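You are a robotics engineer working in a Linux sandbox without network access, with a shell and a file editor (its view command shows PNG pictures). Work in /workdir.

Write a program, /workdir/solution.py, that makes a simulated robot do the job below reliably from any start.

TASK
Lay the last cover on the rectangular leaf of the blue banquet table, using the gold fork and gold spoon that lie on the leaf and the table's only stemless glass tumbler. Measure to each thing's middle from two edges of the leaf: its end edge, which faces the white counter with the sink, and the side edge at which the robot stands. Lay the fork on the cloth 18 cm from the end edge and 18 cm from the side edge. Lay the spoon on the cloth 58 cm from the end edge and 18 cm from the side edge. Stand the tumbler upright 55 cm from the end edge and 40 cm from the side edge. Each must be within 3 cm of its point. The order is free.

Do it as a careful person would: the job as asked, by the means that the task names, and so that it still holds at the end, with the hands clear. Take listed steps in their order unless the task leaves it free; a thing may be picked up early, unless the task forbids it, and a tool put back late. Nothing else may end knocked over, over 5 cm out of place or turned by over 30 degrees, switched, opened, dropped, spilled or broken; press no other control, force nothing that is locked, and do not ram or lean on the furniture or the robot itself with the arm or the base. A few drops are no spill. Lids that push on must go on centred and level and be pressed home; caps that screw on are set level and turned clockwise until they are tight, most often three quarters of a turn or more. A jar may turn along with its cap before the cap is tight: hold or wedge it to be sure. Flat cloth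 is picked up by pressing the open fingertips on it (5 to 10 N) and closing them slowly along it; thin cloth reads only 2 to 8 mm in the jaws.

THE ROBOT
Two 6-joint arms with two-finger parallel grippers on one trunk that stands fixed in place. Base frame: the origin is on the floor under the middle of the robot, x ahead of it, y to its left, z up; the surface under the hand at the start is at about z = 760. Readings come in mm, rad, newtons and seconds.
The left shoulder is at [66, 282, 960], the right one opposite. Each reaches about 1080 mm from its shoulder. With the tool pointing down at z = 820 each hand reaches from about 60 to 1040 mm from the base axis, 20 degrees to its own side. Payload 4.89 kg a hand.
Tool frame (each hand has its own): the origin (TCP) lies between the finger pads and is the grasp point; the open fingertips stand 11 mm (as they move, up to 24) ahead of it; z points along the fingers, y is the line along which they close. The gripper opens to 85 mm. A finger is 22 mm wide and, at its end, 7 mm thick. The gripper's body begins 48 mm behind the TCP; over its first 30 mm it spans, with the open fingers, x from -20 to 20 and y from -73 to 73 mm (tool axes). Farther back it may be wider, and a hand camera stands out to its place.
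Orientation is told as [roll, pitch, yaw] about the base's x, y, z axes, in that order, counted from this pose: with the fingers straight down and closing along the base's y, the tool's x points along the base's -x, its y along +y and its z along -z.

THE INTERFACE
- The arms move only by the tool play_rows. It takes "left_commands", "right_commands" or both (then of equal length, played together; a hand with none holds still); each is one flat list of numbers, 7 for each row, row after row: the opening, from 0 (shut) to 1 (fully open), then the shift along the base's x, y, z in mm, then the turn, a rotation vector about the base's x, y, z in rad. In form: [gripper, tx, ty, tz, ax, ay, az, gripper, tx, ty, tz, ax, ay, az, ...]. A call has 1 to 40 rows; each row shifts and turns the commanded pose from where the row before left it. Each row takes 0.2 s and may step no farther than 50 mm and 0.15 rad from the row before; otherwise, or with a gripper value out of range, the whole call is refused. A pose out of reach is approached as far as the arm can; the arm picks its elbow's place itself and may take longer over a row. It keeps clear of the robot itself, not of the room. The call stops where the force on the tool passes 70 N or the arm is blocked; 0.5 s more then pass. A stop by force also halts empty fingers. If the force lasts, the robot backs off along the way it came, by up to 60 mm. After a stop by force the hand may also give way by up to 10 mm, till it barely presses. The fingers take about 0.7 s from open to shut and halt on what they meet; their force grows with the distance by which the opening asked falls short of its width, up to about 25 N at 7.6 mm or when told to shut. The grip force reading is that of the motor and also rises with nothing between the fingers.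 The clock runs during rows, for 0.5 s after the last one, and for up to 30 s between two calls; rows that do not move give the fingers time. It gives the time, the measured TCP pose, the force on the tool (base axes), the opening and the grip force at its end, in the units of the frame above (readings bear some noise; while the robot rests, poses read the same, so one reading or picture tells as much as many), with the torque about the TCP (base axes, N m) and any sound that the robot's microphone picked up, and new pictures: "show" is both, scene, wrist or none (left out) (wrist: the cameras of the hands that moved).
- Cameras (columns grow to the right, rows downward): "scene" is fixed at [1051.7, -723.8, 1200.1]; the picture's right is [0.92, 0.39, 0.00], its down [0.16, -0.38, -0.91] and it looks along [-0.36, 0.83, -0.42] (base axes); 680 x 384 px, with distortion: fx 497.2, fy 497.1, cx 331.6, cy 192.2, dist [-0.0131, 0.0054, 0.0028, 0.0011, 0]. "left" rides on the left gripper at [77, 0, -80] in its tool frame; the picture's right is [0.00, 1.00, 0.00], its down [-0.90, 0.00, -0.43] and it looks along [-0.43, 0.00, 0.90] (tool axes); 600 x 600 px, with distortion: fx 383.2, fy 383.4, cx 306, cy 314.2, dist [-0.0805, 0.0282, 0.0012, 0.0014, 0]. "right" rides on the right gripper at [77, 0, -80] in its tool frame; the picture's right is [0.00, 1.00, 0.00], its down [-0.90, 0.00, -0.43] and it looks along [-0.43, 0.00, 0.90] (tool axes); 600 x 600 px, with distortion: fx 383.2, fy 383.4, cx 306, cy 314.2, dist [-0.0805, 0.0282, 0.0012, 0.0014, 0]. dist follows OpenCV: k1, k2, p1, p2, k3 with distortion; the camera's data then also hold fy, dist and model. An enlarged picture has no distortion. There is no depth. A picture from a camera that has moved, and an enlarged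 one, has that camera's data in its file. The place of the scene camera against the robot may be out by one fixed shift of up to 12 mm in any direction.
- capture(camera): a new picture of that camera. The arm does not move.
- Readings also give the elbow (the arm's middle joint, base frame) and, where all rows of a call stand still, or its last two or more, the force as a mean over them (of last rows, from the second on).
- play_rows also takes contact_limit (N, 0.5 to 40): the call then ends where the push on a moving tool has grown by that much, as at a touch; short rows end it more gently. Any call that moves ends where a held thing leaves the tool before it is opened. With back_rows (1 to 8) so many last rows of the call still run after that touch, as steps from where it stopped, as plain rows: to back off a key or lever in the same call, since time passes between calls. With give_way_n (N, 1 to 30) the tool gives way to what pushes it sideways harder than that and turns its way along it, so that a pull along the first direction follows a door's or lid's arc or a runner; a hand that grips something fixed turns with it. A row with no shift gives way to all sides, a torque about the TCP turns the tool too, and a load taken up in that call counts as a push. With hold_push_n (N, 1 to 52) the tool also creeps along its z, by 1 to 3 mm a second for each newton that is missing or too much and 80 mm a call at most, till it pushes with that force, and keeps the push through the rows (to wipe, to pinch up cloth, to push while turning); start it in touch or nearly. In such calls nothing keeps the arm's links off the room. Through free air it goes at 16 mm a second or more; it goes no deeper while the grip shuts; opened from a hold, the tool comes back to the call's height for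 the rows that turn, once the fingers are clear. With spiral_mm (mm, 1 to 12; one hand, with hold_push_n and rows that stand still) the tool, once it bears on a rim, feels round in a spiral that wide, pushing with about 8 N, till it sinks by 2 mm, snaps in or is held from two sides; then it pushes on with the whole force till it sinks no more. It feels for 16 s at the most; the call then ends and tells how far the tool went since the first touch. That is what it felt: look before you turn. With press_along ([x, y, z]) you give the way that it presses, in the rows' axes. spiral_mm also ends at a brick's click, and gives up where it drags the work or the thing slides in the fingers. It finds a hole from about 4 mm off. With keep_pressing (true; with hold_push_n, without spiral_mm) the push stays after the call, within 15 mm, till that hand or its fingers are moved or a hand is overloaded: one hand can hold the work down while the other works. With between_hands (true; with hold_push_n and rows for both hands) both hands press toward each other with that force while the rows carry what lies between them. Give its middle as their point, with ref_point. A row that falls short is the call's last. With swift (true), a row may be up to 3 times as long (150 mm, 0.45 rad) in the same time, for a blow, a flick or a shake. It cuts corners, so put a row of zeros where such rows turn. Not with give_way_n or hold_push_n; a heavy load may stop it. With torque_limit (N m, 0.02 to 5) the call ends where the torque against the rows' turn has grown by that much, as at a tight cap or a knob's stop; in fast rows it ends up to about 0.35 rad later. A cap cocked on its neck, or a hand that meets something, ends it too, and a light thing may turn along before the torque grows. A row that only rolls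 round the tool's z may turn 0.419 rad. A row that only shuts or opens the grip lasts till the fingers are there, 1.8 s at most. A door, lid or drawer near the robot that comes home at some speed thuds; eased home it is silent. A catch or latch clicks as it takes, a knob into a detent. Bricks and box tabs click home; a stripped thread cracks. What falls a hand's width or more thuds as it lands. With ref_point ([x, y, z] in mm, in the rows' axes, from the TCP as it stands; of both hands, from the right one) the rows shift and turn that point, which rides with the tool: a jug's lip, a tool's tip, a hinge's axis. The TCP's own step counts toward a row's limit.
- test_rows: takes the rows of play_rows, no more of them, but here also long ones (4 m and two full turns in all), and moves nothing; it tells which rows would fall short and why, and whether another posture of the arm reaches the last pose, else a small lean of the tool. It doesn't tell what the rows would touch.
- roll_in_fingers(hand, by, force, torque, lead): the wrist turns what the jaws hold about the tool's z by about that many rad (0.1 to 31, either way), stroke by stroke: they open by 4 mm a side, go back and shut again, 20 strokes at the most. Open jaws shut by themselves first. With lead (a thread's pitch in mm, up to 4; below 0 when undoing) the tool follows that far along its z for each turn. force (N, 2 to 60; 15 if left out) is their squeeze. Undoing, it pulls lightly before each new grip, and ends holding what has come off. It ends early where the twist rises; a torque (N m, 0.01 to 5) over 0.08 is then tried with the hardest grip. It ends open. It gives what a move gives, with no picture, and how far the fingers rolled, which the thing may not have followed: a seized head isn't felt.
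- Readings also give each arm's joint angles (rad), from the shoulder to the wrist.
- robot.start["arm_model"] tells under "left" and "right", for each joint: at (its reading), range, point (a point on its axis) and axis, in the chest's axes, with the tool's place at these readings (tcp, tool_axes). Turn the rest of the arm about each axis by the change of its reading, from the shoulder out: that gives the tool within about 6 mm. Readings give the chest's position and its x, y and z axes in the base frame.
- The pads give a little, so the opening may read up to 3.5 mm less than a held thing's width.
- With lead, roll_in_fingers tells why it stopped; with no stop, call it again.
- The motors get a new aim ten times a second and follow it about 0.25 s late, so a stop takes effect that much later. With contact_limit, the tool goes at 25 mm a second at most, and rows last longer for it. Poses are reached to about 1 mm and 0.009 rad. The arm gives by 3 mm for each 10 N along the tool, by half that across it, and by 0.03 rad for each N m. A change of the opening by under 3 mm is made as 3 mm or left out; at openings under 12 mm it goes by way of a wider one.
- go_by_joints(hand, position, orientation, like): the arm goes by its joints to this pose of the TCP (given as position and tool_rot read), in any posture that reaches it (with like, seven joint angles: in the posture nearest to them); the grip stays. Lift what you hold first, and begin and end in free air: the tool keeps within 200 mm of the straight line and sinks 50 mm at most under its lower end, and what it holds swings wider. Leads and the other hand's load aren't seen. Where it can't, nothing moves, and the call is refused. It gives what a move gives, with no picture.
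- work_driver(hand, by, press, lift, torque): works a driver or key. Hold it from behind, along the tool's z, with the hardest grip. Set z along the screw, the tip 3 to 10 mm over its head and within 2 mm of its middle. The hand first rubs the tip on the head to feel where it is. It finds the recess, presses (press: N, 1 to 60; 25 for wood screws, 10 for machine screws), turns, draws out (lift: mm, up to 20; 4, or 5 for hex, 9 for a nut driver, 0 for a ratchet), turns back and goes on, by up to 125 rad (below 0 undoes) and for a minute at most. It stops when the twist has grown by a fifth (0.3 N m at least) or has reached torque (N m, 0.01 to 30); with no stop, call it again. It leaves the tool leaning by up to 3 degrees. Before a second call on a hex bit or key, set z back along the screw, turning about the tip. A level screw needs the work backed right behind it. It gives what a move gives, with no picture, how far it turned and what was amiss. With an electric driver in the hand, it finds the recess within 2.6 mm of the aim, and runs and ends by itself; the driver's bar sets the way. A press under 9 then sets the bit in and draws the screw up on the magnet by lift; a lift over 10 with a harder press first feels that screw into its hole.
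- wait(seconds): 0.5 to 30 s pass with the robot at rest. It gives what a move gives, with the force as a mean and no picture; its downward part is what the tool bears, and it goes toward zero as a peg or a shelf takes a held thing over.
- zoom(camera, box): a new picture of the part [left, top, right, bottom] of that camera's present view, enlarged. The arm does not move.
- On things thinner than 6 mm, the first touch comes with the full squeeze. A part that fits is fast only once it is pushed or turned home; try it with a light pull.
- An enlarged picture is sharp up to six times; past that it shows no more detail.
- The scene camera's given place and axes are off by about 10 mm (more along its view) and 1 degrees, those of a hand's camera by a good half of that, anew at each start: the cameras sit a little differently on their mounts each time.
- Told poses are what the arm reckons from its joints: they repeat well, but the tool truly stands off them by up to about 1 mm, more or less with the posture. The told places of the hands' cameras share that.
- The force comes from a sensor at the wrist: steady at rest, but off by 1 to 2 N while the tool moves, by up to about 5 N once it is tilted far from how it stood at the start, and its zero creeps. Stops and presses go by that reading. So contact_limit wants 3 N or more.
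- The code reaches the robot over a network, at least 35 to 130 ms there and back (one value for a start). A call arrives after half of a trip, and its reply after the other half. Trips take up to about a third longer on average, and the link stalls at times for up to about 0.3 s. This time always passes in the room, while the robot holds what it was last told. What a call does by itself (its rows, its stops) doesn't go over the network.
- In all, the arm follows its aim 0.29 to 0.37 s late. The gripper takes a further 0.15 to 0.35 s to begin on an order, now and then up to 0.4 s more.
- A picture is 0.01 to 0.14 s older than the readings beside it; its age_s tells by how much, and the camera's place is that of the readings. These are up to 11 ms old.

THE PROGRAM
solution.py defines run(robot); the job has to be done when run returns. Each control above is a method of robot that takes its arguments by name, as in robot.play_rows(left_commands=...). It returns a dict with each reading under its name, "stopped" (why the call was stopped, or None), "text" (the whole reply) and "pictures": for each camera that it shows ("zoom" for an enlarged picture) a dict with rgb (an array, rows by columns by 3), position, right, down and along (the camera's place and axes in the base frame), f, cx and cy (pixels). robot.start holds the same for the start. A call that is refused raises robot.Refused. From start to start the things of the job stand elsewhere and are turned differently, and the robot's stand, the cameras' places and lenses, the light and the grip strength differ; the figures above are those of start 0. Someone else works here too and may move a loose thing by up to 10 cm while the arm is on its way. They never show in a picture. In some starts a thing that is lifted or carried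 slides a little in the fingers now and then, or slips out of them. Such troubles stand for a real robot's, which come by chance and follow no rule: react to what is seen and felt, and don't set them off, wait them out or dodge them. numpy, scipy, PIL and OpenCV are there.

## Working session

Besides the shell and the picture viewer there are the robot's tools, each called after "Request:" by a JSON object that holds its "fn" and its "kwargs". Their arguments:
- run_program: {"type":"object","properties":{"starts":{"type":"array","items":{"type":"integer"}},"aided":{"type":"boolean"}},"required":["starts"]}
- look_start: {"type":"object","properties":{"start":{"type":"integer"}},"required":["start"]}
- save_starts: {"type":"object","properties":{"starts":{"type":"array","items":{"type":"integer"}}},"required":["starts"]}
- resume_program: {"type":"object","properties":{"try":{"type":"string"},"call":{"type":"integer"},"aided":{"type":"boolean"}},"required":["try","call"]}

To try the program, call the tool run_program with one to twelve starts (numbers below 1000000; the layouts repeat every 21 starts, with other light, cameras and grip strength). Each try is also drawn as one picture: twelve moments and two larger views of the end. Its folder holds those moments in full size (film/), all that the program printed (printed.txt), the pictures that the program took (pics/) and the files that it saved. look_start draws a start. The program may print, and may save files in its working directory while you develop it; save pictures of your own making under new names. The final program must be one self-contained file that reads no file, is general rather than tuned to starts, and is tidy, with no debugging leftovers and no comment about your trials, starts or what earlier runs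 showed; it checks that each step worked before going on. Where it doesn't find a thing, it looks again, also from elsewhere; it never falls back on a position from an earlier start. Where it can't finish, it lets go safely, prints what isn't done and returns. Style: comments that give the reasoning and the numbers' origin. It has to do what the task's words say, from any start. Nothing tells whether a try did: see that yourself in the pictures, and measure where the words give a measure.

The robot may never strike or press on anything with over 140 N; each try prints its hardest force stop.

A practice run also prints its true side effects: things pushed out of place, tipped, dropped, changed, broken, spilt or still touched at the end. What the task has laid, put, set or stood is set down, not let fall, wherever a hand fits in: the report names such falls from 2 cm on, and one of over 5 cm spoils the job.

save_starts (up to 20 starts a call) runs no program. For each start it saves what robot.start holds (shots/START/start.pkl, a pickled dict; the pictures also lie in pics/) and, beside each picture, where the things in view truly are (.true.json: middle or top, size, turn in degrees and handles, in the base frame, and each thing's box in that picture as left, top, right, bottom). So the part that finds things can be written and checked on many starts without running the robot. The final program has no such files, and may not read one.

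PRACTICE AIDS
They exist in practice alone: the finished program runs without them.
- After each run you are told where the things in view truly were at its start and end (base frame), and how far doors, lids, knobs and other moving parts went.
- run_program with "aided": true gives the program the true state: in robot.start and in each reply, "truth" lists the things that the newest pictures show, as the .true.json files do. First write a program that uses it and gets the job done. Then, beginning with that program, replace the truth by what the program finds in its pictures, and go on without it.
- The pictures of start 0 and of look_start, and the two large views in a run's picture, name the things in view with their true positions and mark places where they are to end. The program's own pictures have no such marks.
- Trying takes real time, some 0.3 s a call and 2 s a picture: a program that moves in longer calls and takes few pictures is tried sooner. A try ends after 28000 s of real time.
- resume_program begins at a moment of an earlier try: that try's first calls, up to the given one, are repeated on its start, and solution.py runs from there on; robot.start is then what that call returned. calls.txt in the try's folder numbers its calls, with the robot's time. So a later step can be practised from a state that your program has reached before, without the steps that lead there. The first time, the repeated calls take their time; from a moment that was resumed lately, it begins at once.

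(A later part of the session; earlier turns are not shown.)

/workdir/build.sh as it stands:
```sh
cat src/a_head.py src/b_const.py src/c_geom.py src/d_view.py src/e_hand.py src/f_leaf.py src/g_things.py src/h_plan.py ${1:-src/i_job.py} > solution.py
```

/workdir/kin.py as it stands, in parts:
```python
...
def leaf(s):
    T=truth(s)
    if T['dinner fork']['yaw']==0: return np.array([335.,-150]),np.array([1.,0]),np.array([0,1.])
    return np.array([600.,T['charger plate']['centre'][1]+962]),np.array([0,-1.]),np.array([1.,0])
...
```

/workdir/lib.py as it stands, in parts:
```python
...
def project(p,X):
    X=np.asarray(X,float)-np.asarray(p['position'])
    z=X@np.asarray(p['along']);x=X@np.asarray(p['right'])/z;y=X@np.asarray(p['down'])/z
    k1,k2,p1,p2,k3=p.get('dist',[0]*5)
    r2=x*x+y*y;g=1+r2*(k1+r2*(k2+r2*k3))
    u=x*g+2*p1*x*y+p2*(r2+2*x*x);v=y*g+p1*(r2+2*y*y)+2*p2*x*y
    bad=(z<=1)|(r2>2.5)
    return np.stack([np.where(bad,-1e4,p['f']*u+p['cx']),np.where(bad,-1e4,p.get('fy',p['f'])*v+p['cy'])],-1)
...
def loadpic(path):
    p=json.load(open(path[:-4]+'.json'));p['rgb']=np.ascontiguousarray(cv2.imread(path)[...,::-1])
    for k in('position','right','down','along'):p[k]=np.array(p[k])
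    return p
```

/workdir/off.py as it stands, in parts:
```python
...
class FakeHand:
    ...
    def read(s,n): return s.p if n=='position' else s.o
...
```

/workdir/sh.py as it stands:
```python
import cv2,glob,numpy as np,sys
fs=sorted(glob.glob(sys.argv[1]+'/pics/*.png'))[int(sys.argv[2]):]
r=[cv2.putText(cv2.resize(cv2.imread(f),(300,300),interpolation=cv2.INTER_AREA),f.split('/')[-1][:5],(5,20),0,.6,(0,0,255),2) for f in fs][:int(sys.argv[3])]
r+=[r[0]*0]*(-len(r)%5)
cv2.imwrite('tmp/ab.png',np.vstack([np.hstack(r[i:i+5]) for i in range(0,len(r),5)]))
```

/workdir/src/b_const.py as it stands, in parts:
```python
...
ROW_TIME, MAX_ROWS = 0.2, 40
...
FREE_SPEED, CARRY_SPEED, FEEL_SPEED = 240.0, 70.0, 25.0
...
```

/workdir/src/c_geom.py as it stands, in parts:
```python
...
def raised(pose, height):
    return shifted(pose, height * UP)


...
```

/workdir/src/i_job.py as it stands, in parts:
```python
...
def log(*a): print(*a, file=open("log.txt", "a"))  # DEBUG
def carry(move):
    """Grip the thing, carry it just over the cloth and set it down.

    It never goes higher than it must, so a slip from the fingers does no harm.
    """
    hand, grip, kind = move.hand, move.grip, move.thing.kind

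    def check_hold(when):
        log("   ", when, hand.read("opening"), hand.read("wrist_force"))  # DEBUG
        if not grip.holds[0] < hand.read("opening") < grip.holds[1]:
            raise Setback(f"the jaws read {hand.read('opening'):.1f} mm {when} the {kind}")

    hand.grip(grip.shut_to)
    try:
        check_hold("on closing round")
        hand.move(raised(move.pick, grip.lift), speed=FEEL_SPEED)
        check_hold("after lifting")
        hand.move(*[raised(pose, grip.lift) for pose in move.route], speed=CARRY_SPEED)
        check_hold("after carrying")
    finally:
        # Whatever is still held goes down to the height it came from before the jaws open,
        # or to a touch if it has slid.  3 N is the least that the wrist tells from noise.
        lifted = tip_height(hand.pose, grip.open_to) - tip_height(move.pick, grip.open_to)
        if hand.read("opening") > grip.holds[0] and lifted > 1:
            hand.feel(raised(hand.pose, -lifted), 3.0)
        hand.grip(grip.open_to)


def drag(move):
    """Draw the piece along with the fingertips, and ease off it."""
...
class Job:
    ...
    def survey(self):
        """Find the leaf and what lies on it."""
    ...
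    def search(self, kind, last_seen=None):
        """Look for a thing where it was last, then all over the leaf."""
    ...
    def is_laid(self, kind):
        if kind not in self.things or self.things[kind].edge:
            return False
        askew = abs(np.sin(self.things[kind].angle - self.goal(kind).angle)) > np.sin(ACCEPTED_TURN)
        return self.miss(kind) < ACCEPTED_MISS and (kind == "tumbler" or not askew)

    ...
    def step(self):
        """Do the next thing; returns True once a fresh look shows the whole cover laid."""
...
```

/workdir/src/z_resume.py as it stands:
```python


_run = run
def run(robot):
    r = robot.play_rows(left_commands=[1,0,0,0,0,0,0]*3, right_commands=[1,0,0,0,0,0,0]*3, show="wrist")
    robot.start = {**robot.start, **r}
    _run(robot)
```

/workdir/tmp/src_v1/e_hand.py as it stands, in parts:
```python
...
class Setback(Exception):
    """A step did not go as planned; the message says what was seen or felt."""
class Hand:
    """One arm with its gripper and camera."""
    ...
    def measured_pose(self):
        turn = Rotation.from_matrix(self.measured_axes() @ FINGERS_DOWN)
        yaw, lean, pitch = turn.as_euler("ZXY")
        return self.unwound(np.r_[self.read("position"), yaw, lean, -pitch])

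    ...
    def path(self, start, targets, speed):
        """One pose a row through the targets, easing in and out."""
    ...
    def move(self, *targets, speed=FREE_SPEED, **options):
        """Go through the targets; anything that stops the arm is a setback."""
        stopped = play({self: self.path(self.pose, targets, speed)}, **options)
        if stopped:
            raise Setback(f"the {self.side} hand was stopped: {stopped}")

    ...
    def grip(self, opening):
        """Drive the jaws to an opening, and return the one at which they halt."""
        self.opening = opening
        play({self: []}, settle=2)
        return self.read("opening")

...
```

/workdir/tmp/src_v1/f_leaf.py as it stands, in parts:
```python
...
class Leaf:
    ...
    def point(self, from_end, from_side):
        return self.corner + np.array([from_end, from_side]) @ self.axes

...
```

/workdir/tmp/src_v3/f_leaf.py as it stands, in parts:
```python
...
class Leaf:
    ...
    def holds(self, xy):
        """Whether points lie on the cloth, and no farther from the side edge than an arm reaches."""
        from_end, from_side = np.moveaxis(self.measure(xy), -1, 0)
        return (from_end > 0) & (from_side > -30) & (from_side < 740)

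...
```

View /workdir/tmp/ab.png

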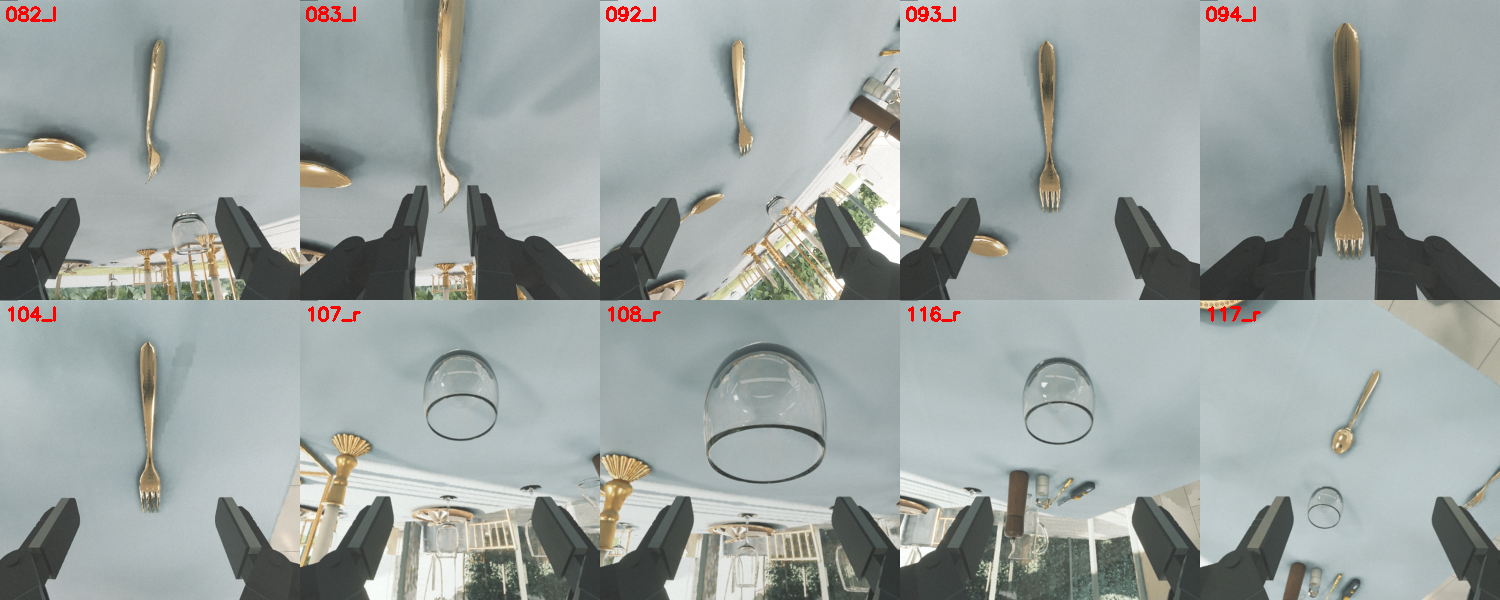

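```bash
cd /workdir && python3 - <<'E'
s=open('src/i_job.py').read()
a=s.index('    hand, grip, kind = move.hand, move.grip, move.thing.kind\n');b=s.index('    finally:')
s=s[:a]+'''    hand, grip, kind = move.hand, move.grip, move.thing.kind
    route = [raised(pose, grip.lift) for pose in move.route]
    legs = [route]
    if kind == "tumbler":
        # If it slides down to the cloth, a drag of 50 mm could tip it; so check every 40 mm.
        legs = [[pose] for pose in hand.path(raised(move.pick, grip.lift), route, 40 / ROW_TIME)]

    def check_hold():
        """A firm hold settles by up to 1 mm; twice that is a slide."""
        log("    hold", hand.read("opening"), hand.read("wrist_force"))  # DEBUG
        if hand.read("opening") < max(width - 2, grip.holds[0]):
            raise Setback(f"the {kind} slid in the jaws")

    width = hand.grip(grip.shut_to)
    log("    closed", width, hand.read("wrist_force"))  # DEBUG
    try:
        if not grip.holds[0] < width < grip.holds[1]:
            raise Setback(f"the jaws read {width:.1f} mm on closing round the {kind}")
        hand.move(raised(move.pick, grip.lift), speed=FEEL_SPEED)
        check_hold()
        for leg in legs:
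            hand.move(*leg, speed=CARRY_SPEED)
            check_hold()
'''+s[b:]
open('src/i_job.py','w').write(s)
E
sed -n 1,50p src/i_job.py; sh build.sh "src/i_job.py src/z_resume.py"; python3 - <<'E'
import glob,re
D=[]
for f in sorted(glob.glob('/workdir/runs/0[01]*/log.txt')):
    L=open(f).read().split('\n')
    for i,l in enumerate(L):
        m=re.search(r'closing round ([\d.]+) \[',l)
        if m and float(m[1])>1:
            v=[float(m[1])]+[float(x[1]) for x in (re.search(r'(?:lifting|carrying) ([\d.]+) \[',k) for k in L[i+1:i+3]) if x]
            if v[0]-min(v)>.7: D.append((f[14:-8],v))
print(D)
E
```

```text
# ======================================================================================
# The job
# ======================================================================================

def log(*a): print(*a, file=open("log.txt", "a"))  # DEBUG
def carry(move):
    """Grip the thing, carry it just over the cloth and set it down.

    It never goes higher than it must, so a slip from the fingers does no harm.
    """
    hand, grip, kind = move.hand, move.grip, move.thing.kind
    route = [raised(pose, grip.lift) for pose in move.route]
    legs = [route]
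    if kind == "tumbler":
        # If it slides down to the cloth, a drag of 50 mm could tip it; so check every 40 mm.
        legs = [[pose] for pose in hand.path(raised(move.pick, grip.lift), route, 40 / ROW_TIME)]

    def check_hold():
        """A firm hold settles by up to 1 mm; twice that is a slide."""
        log("    hold", hand.read("opening"), hand.read("wrist_force"))  # DEBUG
        if hand.read("opening") < max(width - 2, grip.holds[0]):
            raise Setback(f"the {kind} slid in the jaws")

    width = hand.grip(grip.shut_to)
    log("    closed", width, hand.read("wrist_force"))  # DEBUG
    try:
        if not grip.holds[0] < width < grip.holds[1]:
            raise Setback(f"the jaws read {width:.1f} mm on closing round the {kind}")
        hand.move(raised(move.pick, grip.lift), speed=FEEL_SPEED)
        check_hold()
        for leg in legs:
            hand.move(*leg, speed=CARRY_SPEED)
            check_hold()
    finally:
        # Whatever is still held goes down to the height it came from before the jaws open,
        # or to a touch if it has slid.  3 N is the least that the wrist tells from noise.
        lifted = tip_height(hand.pose, grip.open_to) - tip_height(move.pick, grip.open_to)
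        if hand.read("opening") > grip.holds[0] and lifted > 1:
            hand.feel(raised(hand.pose, -lifted), 3.0)
        hand.grip(grip.open_to)


def drag(move):
    """Draw the piece along with the fingertips, and ease off it."""
    hand, end = move.hand, move.route[-1]
    # A piece slides at well under 1 N, so 8 N means that something else is in the way.
    short = hand.feel(end, 8.0)
    hand.move(hand.pose + 0.2 * (move.pick - end), speed=CARRY_SPEED)
[('011_start110', [9.2, 9.2, 8.4]), ('011_start110', [76.7, 76.7, 75.3]), ('012_start124', [76.9, 76.9, 74.1]), ('012_start127', [8.8, 7.9, 7.9]), ('016_start117', [78.8, 78.8, 74.8]), ('017_start175', [78.5, 78.5, 74.8])]
```

Request:
{"fn": "resume_program", "kwargs": {"try": "019_start4216", "call": 46}}

```text
start 4216: the program ran to its end; ended at 353 s after 84 calls; force stops 0; side effects: none; picture: runs/026_start4216/film.png
truly, at the start (base frame, mm): dinner fork middle [970.0, -89.0, 767.0], turned -90.0 degrees; square table leaf top [1200.0, 160.0, 760.0], turned -90.0 degrees; soup spoon middle [884.0, 23.0, 768.0], turned -90.0 degrees; water glass middle [1093.0, -330.0, 802.0], turned 59.0 degrees; napkin ring middle [630.0, -456.0, 801.0], turned 79.0 degrees; napkin middle [506.0, -422.0, 769.0], its own corners [[611.0, -553.0, 773.0], [646.0, -360.0, 772.0], [393.0, -322.0, 665.0], [373.0, -440.0, 686.0]], 39% lying open; charger plate middle [582.0, -447.0, 769.0], turned -90.0 degrees
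truly, at the end (base frame, mm): dinner fork middle [780.0, 327.0, 767.0], turned -5.0 degrees; square table leaf top [1200.0, 160.0, 760.0], turned -90.0 degrees; soup spoon middle [778.0, -64.0, 768.0], turned 0.0 degrees; water glass middle [1000.0, -34.0, 802.0], turned 86.0 degrees; napkin ring middle [630.0, -456.0, 801.0], turned 79.0 degrees; napkin middle [506.0, -422.0, 769.0], its own corners [[611.0, -553.0, 773.0], [646.0, -360.0, 772.0], [393.0, -322.0, 665.0], [373.0, -440.0, 686.0]], 39% lying open; wine glass middle [630.0, -672.0, 862.0], turned -90.0 degrees; charger plate middle [582.0, -447.0, 769.0], turned -90.0 degrees
Trying again: the left hand was stopped: stopped in row 4 (left hand): the held thing left the tool; the commanded pose is now the measured one.
Trying again: the jaws read 0.0 mm on closing round the fork.
```

```bash
cd /workdir && cut -c1-210 runs/026_start4216/log.txt; python3 sh.py runs/026_start4216 17 15
```

```text
leaf [598.6 515.4] -90.1
leaf [598.5 515.4] -90.06
  saw {'spoon': ([579.8, 180.2], 90, 0, 0.93), 'tumbler': ([847.0, 495.5], 90, 0, 2.79)}
  saw {}
  saw {'spoon': ([580.1, 178.5], 90, 0, 0.96)}
  saw {'tumbler': ([846.0, 493.7], 90, 0, 1.0)}
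  saw {'tumbler': ([846.2, 493.7], 90, 0, 1.0)}
  saw {'fork': ([548.2, 352.4], 10, -125, 0.86), 'tumbler': ([844.9, 493.5], 90, 0, 1.0)}
fork left  [948.0, -23.0, 789.0, 280.0, 3.0, 30.0] 1 162
  saw {'fork': ([550.0, 354.5], 10, -125, 0.9)}
     last look 397 0.85
    closed 4.3 [-1.7, -0.4, 5.6]
   !! the left hand was stopped: stopped in row 4 (left hand): the held thing left the tool; the commanded pose is now the measured one
  saw {'fork': ([544.9, 362.8], 3, 180, 0.85)}
fork right rake [975.0, -29.0, 788.0, 3.0, 0.0, 25.0] 1 181
  saw {'fork': ([545.3, 360.3], 2, 180, 0.89)}
     last look 742 0.89
  saw {'fork': ([550.5, 326.2], 1, 180, 0.89)}
fork left  [922.0, -29.0, 790.0, 271.0, 6.0, 20.0] 1 206
  saw {'fork': ([554.1, 329.0], 2, 0, 0.87)}
     last look 771 0.82
    closed 0.0 [0.3, -0.4, 2.5]
   !! the jaws read 0.0 mm on closing round the fork
  saw {'fork': ([552.2, 338.2], 6, -125, 0.91)}
fork left  [934.0, -27.0, 789.0, 276.0, 3.0, 30.0] 1 245
  saw {'fork': ([552.5, 338.1], 6, -125, 0.9)}
     last look 404 0.83
    closed 4.3 [-2.5, 0.3, 6.0]
    hold 4.0 [-0.4, -0.3, -0.3]
    hold 3.6 [-1.2, -0.7, -0.1]
  saw {'fork': ([202.2, 174.7], 91, 125, 0.65)}
fork left  [773.0, 313.0, 786.0, 1.0, 0.0, 0.0] 1 270
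  saw {'fork': ([202.4, 173.9], 93, 125, 0.89)}
     last look 419 0.97
    closed 6.1 [-1.2, -1.7, 6.4]
    hold 5.0 [0.5, -0.1, 0.4]
    hold 5.0 [1.4, 0.0, -0.7]
  saw {'fork': ([187.9, 182.4], 85, 0, 0.96)}
tumbler right  [1093.0, -332.0, 844.0, -5.0, 0.0, 35.0] 1 229
  saw {'tumbler': ([845.8, 493.8], 90, 0, 1.0)}
     last look (array([-0.4,  0.2]), np.float64(0.97))
    closed 78.1 [0.3, 2.0, 2.6]
    hold 78.1 [0.0, 0.5, -2.4]
    hold 78.1 [-0.2, -0.4, -2.4]
    hold 78.1 [0.1, -0.5, -1.2]
    hold 78.1 [-0.6, 1.0, -2.0]
    hold 78.1 [0.2, -0.2, -2.5]
    hold 78.1 [-0.6, 0.0, -1.5]
    hold 78.1 [-0.1, 0.5, -2.0]
    hold 78.1 [-0.2, 0.4, -1.9]
    hold 78.1 [0.3, 0.1, -1.1]
    hold 78.1 [0.0, 0.0, -1.6]
  saw {'tumbler': ([549.4, 401.6], 90, 0, 1.0)}
  saw {'spoon': ([580.5, 179.5], 90, 0, 0.96), 'tumbler': ([550.0, 400.8], 90, 0, 1.0)}
  saw {'fork': ([188.7, 183.4], 85, 0, 0.93)}
  saw {'tumbler': ([549.3, 401.6], 90, 0, 1.0)}
```

View /workdir/tmp/ab.png

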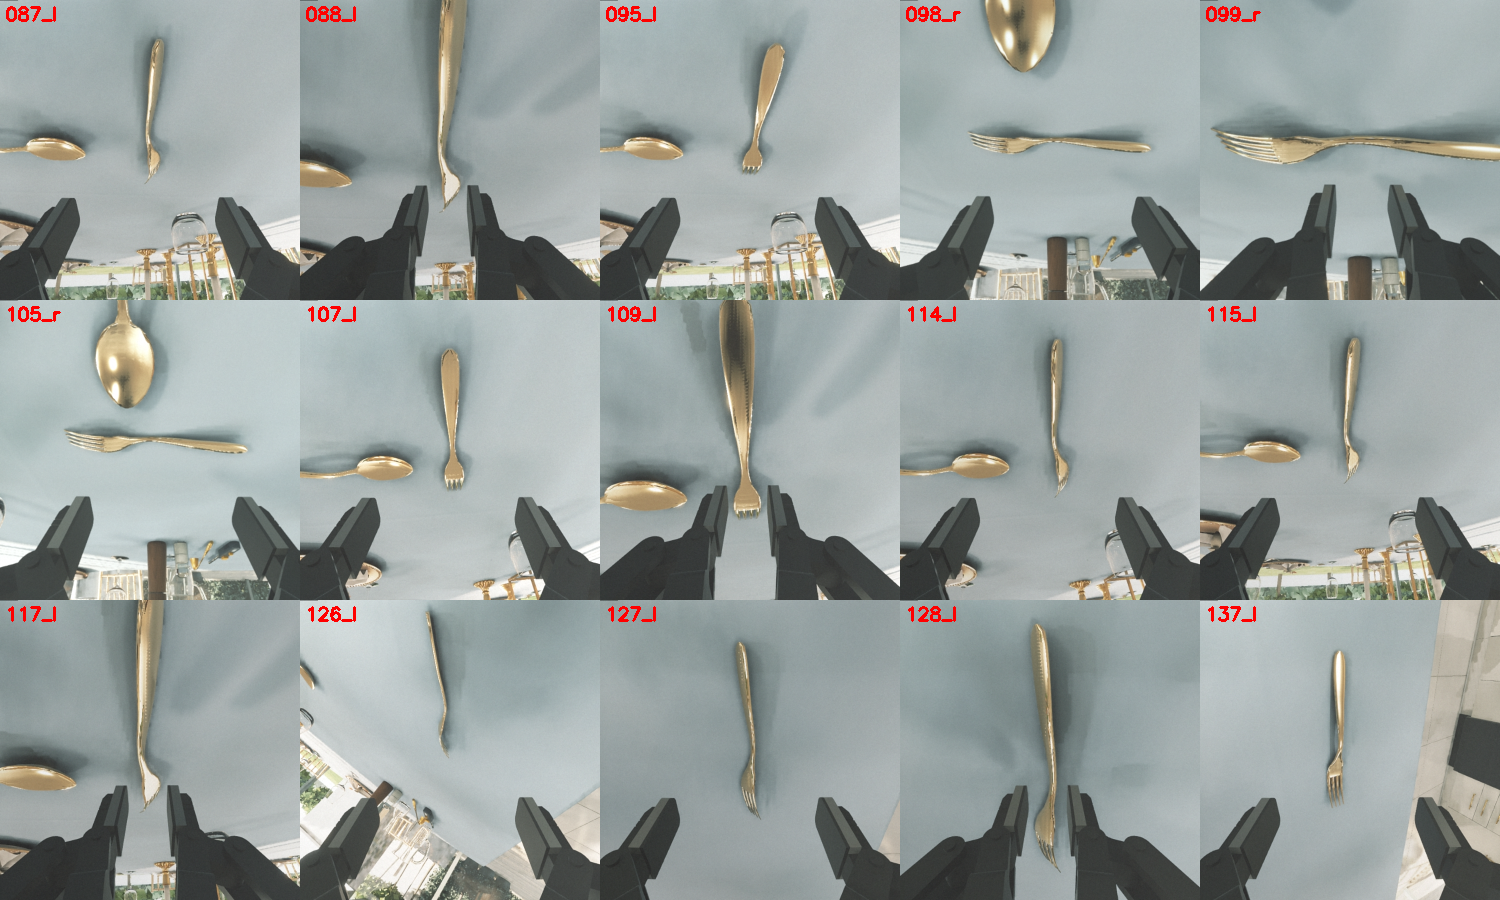

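```bash
cd /workdir && cat > src/z_watch.py <<'E'


_grip, _feel, _move = Hand.grip, Hand.feel, Hand.move
def snap(hand, what):
    if abs(hand.pose[4]) > 0.3:
        hand.robot.capture(camera=hand.side)
        r = hand.robot.zoom(camera="scene", box=[190, 70, 350, 170])
        log("SNAP", what, hand.measured_pose().round(2), hand.read("opening"), hand.read("wrist_force"))
def grip(self, o):
    w = _grip(self, o); snap(self, "grip"); return w
def feel(self, t, f):
    w = _feel(self, t, f); snap(self, f"feel {w}"); return w
def move(self, *a, **k):
    _move(self, *a, **k); snap(self, "move")
Hand.grip, Hand.feel, Hand.move = grip, feel, move

def run(robot):
    r = robot.play_rows(left_commands=[1,0,0,0,0,0,0]*3, right_commands=[1,0,0,0,0,0,0]*3, show="wrist")
    robot.start = {**robot.start, **r}
    job = Job(robot)
    job.survey()
    job.search("fork", job.leaf.point(548, 352))
    for _ in range(5):
        if job.is_laid("fork"): break
        job.step()
E
sh build.sh "src/i_job.py src/z_watch.py"; python3 -c "
from lib import *
p=loadpic('runs/019_start4216/pics/000_scene.png');print(project(p,[[780,335,770],[680,335,770],[880,335,770]]))"
```

```text
[[461.53020462 168.7684451 ]
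 [427.92565293 159.44128394]
 [499.15247396 179.23201682]]
```

```bash
cd /workdir && sed -i 's/box=\[190, 70, 350, 170\]/box=[400, 115, 520, 195]/' src/z_watch.py && sh build.sh "src/i_job.py src/z_watch.py"
```

```text
(no output)
```

Request:
{"fn": "resume_program", "kwargs": {"try": "019_start4216", "call": 46}}

```text
start 4216: the program ran to its end; ended at 235 s after 52 calls; force stops 0; side effects: none; picture: runs/027_start4216/film.png
truly, at the start (base frame, mm): dinner fork middle [970.0, -89.0, 767.0], turned -90.0 degrees; square table leaf top [1200.0, 160.0, 760.0], turned -90.0 degrees; soup spoon middle [884.0, 23.0, 768.0], turned -90.0 degrees; water glass middle [1093.0, -330.0, 802.0], turned 59.0 degrees; napkin ring middle [630.0, -456.0, 801.0], turned 79.0 degrees; napkin middle [506.0, -422.0, 769.0], its own corners [[611.0, -553.0, 773.0], [646.0, -360.0, 772.0], [393.0, -322.0, 665.0], [373.0, -440.0, 686.0]], 39% lying open; charger plate middle [582.0, -447.0, 769.0], turned -90.0 degrees
truly, at the end (base frame, mm): dinner fork middle [777.0, 336.0, 767.0], turned 0.0 degrees; square table leaf top [1200.0, 160.0, 760.0], turned -90.0 degrees; soup spoon middle [778.0, -64.0, 768.0], turned 0.0 degrees; water glass middle [1093.0, -330.0, 802.0], turned 59.0 degrees; napkin ring middle [630.0, -456.0, 801.0], turned 79.0 degrees; napkin middle [506.0, -422.0, 769.0], its own corners [[611.0, -553.0, 773.0], [646.0, -360.0, 772.0], [393.0, -322.0, 665.0], [373.0, -440.0, 686.0]], 39% lying open; wine glass middle [630.0, -672.0, 862.0], turned -90.0 degrees; charger plate middle [582.0, -447.0, 769.0], turned -90.0 degrees
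Trying again: the left hand was stopped: stopped in row 8 (left hand): the held thing left the tool; the commanded pose is now the measured one.
```

```bash
cd /workdir && cut -c1-210 runs/027_start4216/log.txt; python3 sh.py runs/027_start4216 14 20
```

```text
leaf [599.  515.4] -90.11
leaf [598.9 515.4] -90.07
  saw {'spoon': ([579.8, 180.2], 90, 0, 0.92), 'tumbler': ([846.8, 495.4], 90, 0, 2.81)}
  saw {'fork': ([548.0, 351.6], 10, -125, 0.85), 'tumbler': ([844.1, 493.3], 90, 0, 0.6)}
fork left  [947.0, -23.0, 789.0, 280.0, 3.0, 30.0] 1 158
  saw {'fork': ([549.9, 354.6], 10, -125, 0.9)}
     last look 403 0.87
    closed 4.3 [-1.1, -0.6, 5.3]
    hold 3.6 [-1.2, -0.3, -0.7]
SNAP move [ 7.630e+02  3.501e+02  8.099e+02  0.000e+00 -5.600e-01  5.200e-01] 3.6 [-1.3, -0.9, 0.5]
    hold 3.6 [-1.3, -0.9, 0.5]
SNAP feel 3.588439377265863 [ 7.632e+02  3.498e+02  7.983e+02  0.000e+00 -5.600e-01  5.200e-01] 0.0 [-1.4, -0.5, 0.4]
SNAP grip [ 7.631e+02  3.497e+02  7.986e+02  0.000e+00 -5.600e-01  5.200e-01] 25.9 [-1.6, -0.5, 0.5]
SNAP move [ 7.633e+02  3.502e+02  8.333e+02  0.000e+00 -5.600e-01  5.200e-01] 25.9 [-1.7, -0.7, 0.5]
  saw {'fork': ([200.8, 175.4], 89, 125, 0.68)}
fork left  [774.0, 314.0, 786.0, -1.0, 0.0, 0.0] 1 194
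  saw {'fork': ([201.4, 174.4], 91, 125, 0.89)}
     last look 419 0.96
    closed 5.8 [-0.6, -2.0, 5.9]
    hold 5.0 [0.9, 0.1, -1.2]
SNAP grip [ 7.769e+02  3.192e+02  8.061e+02 -0.000e+00  4.400e-01 -0.000e+00] 25.9 [1.2, 0.6, 0.5]
   !! the left hand was stopped: stopped in row 8 (left hand): the held thing left the tool; the commanded pose is now the measured one
SNAP move [ 7.767e+02  3.192e+02  8.411e+02 -0.000e+00  4.400e-01 -0.000e+00] 25.9 [1.6, -0.1, -0.5]
  saw {'fork': ([211.0, 176.4], 88, 0, 0.96)}
fork left  [775.0, 304.0, 786.0, -2.0, 0.0, 0.0] 1 215
  saw {'fork': ([211.3, 176.3], 89, 0, 0.96)}
     last look 708 0.94
    closed 9.4 [0.7, 0.1, 0.3]
    hold 9.4 [0.7, -0.3, -0.7]
    hold 9.4 [0.7, -0.2, -0.3]
  saw {'fork': ([180.3, 179.8], 90, 0, 0.96)}
```

View /workdir/tmp/ab.png

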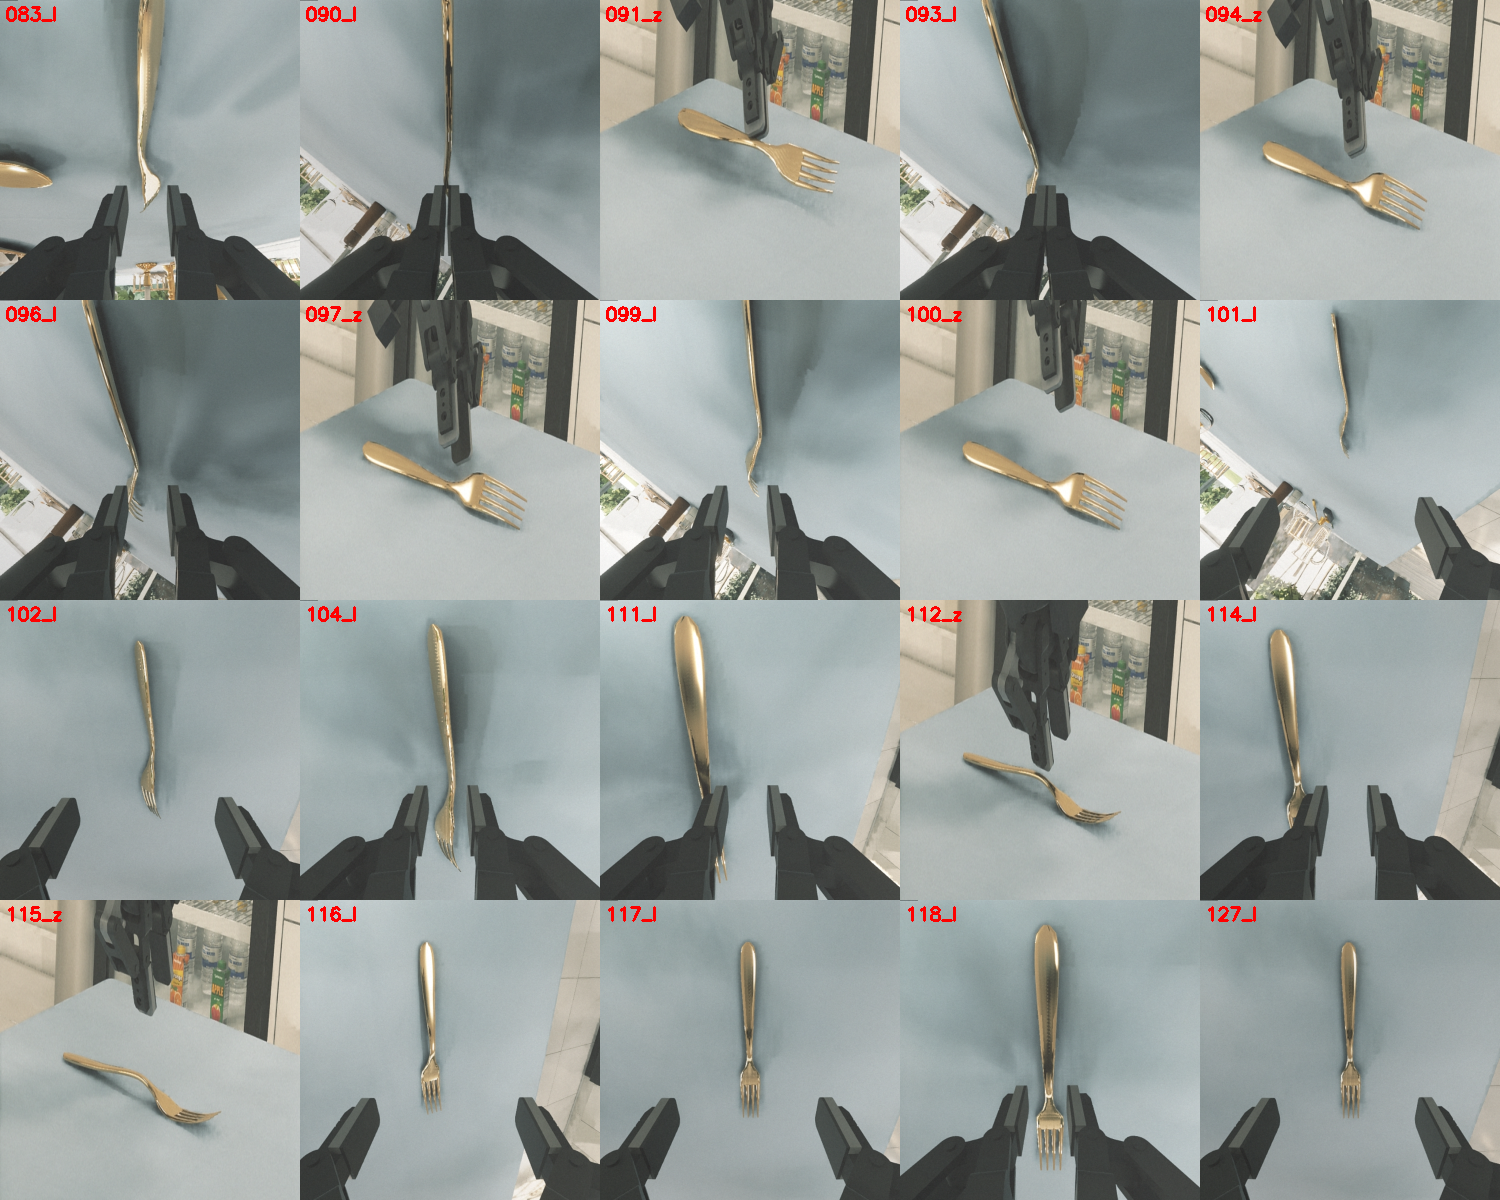

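```bash
cd /workdir && python3 -c "
import cv2,numpy as np
d='runs/027_start4216/pics/'
a=cv2.imread(d+'090_left.png');b=cv2.imread(d+'091_zoom.png');c=cv2.imread(d+'094_zoom.png');print(b.shape)
a=cv2.resize(a[300:600,200:400],None,fx=3,fy=3,interpolation=cv2.INTER_CUBIC)
f=lambda x:cv2.resize(x,(675,450),interpolation=cv2.INTER_CUBIC)
cv2.imwrite('tmp/ab.png',np.hstack([a,np.vstack([f(b),f(c)])]))"
```

```text
(385, 680, 3)
```

View /workdir/tmp/ab.png

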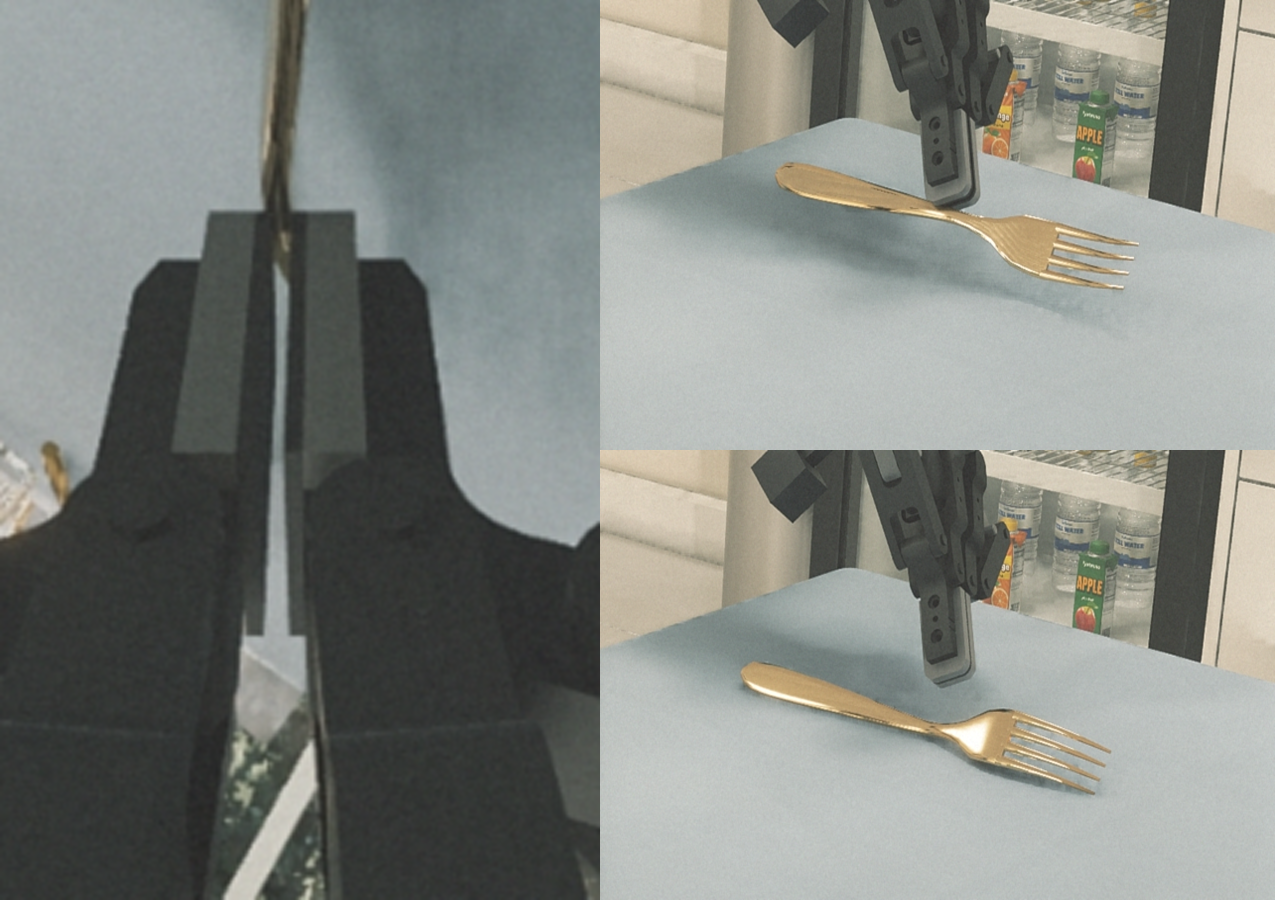

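```bash
cd /workdir && ls && wc -l src/*.py && cat final.sh build.sh
```

```text
build.sh
calib.py
final.sh
kin.py
lib.py
mont.py
off.py
pics
runs
sh.py
sheet.py
shots
solution.py
src
start0
t10.py
t11.py
t12.py
t13.py
t14.py
t15.py
t16.py
t2.py
t3.py
t4.py
t5.py
t6.py
t7.py
t8.py
t9.py
tmp
   24 src/a_head.py
   72 src/b_const.py
   65 src/c_geom.py
  188 src/d_view.py
  180 src/e_hand.py
  100 src/f_leaf.py
  193 src/g_things.py
  235 src/h_plan.py
  303 src/i_job.py
   22 src/z_flip.py
   14 src/z_probe.py
    7 src/z_resume.py
   11 src/z_survey.py
   25 src/z_watch.py
 1439 total
sh build.sh && grep -v '# DEBUG$' solution.py > tmp/final.py && cp tmp/final.py solution.py
cat src/a_head.py src/b_const.py src/c_geom.py src/d_view.py src/e_hand.py src/f_leaf.py src/g_things.py src/h_plan.py ${1:-src/i_job.py} > solution.py
```

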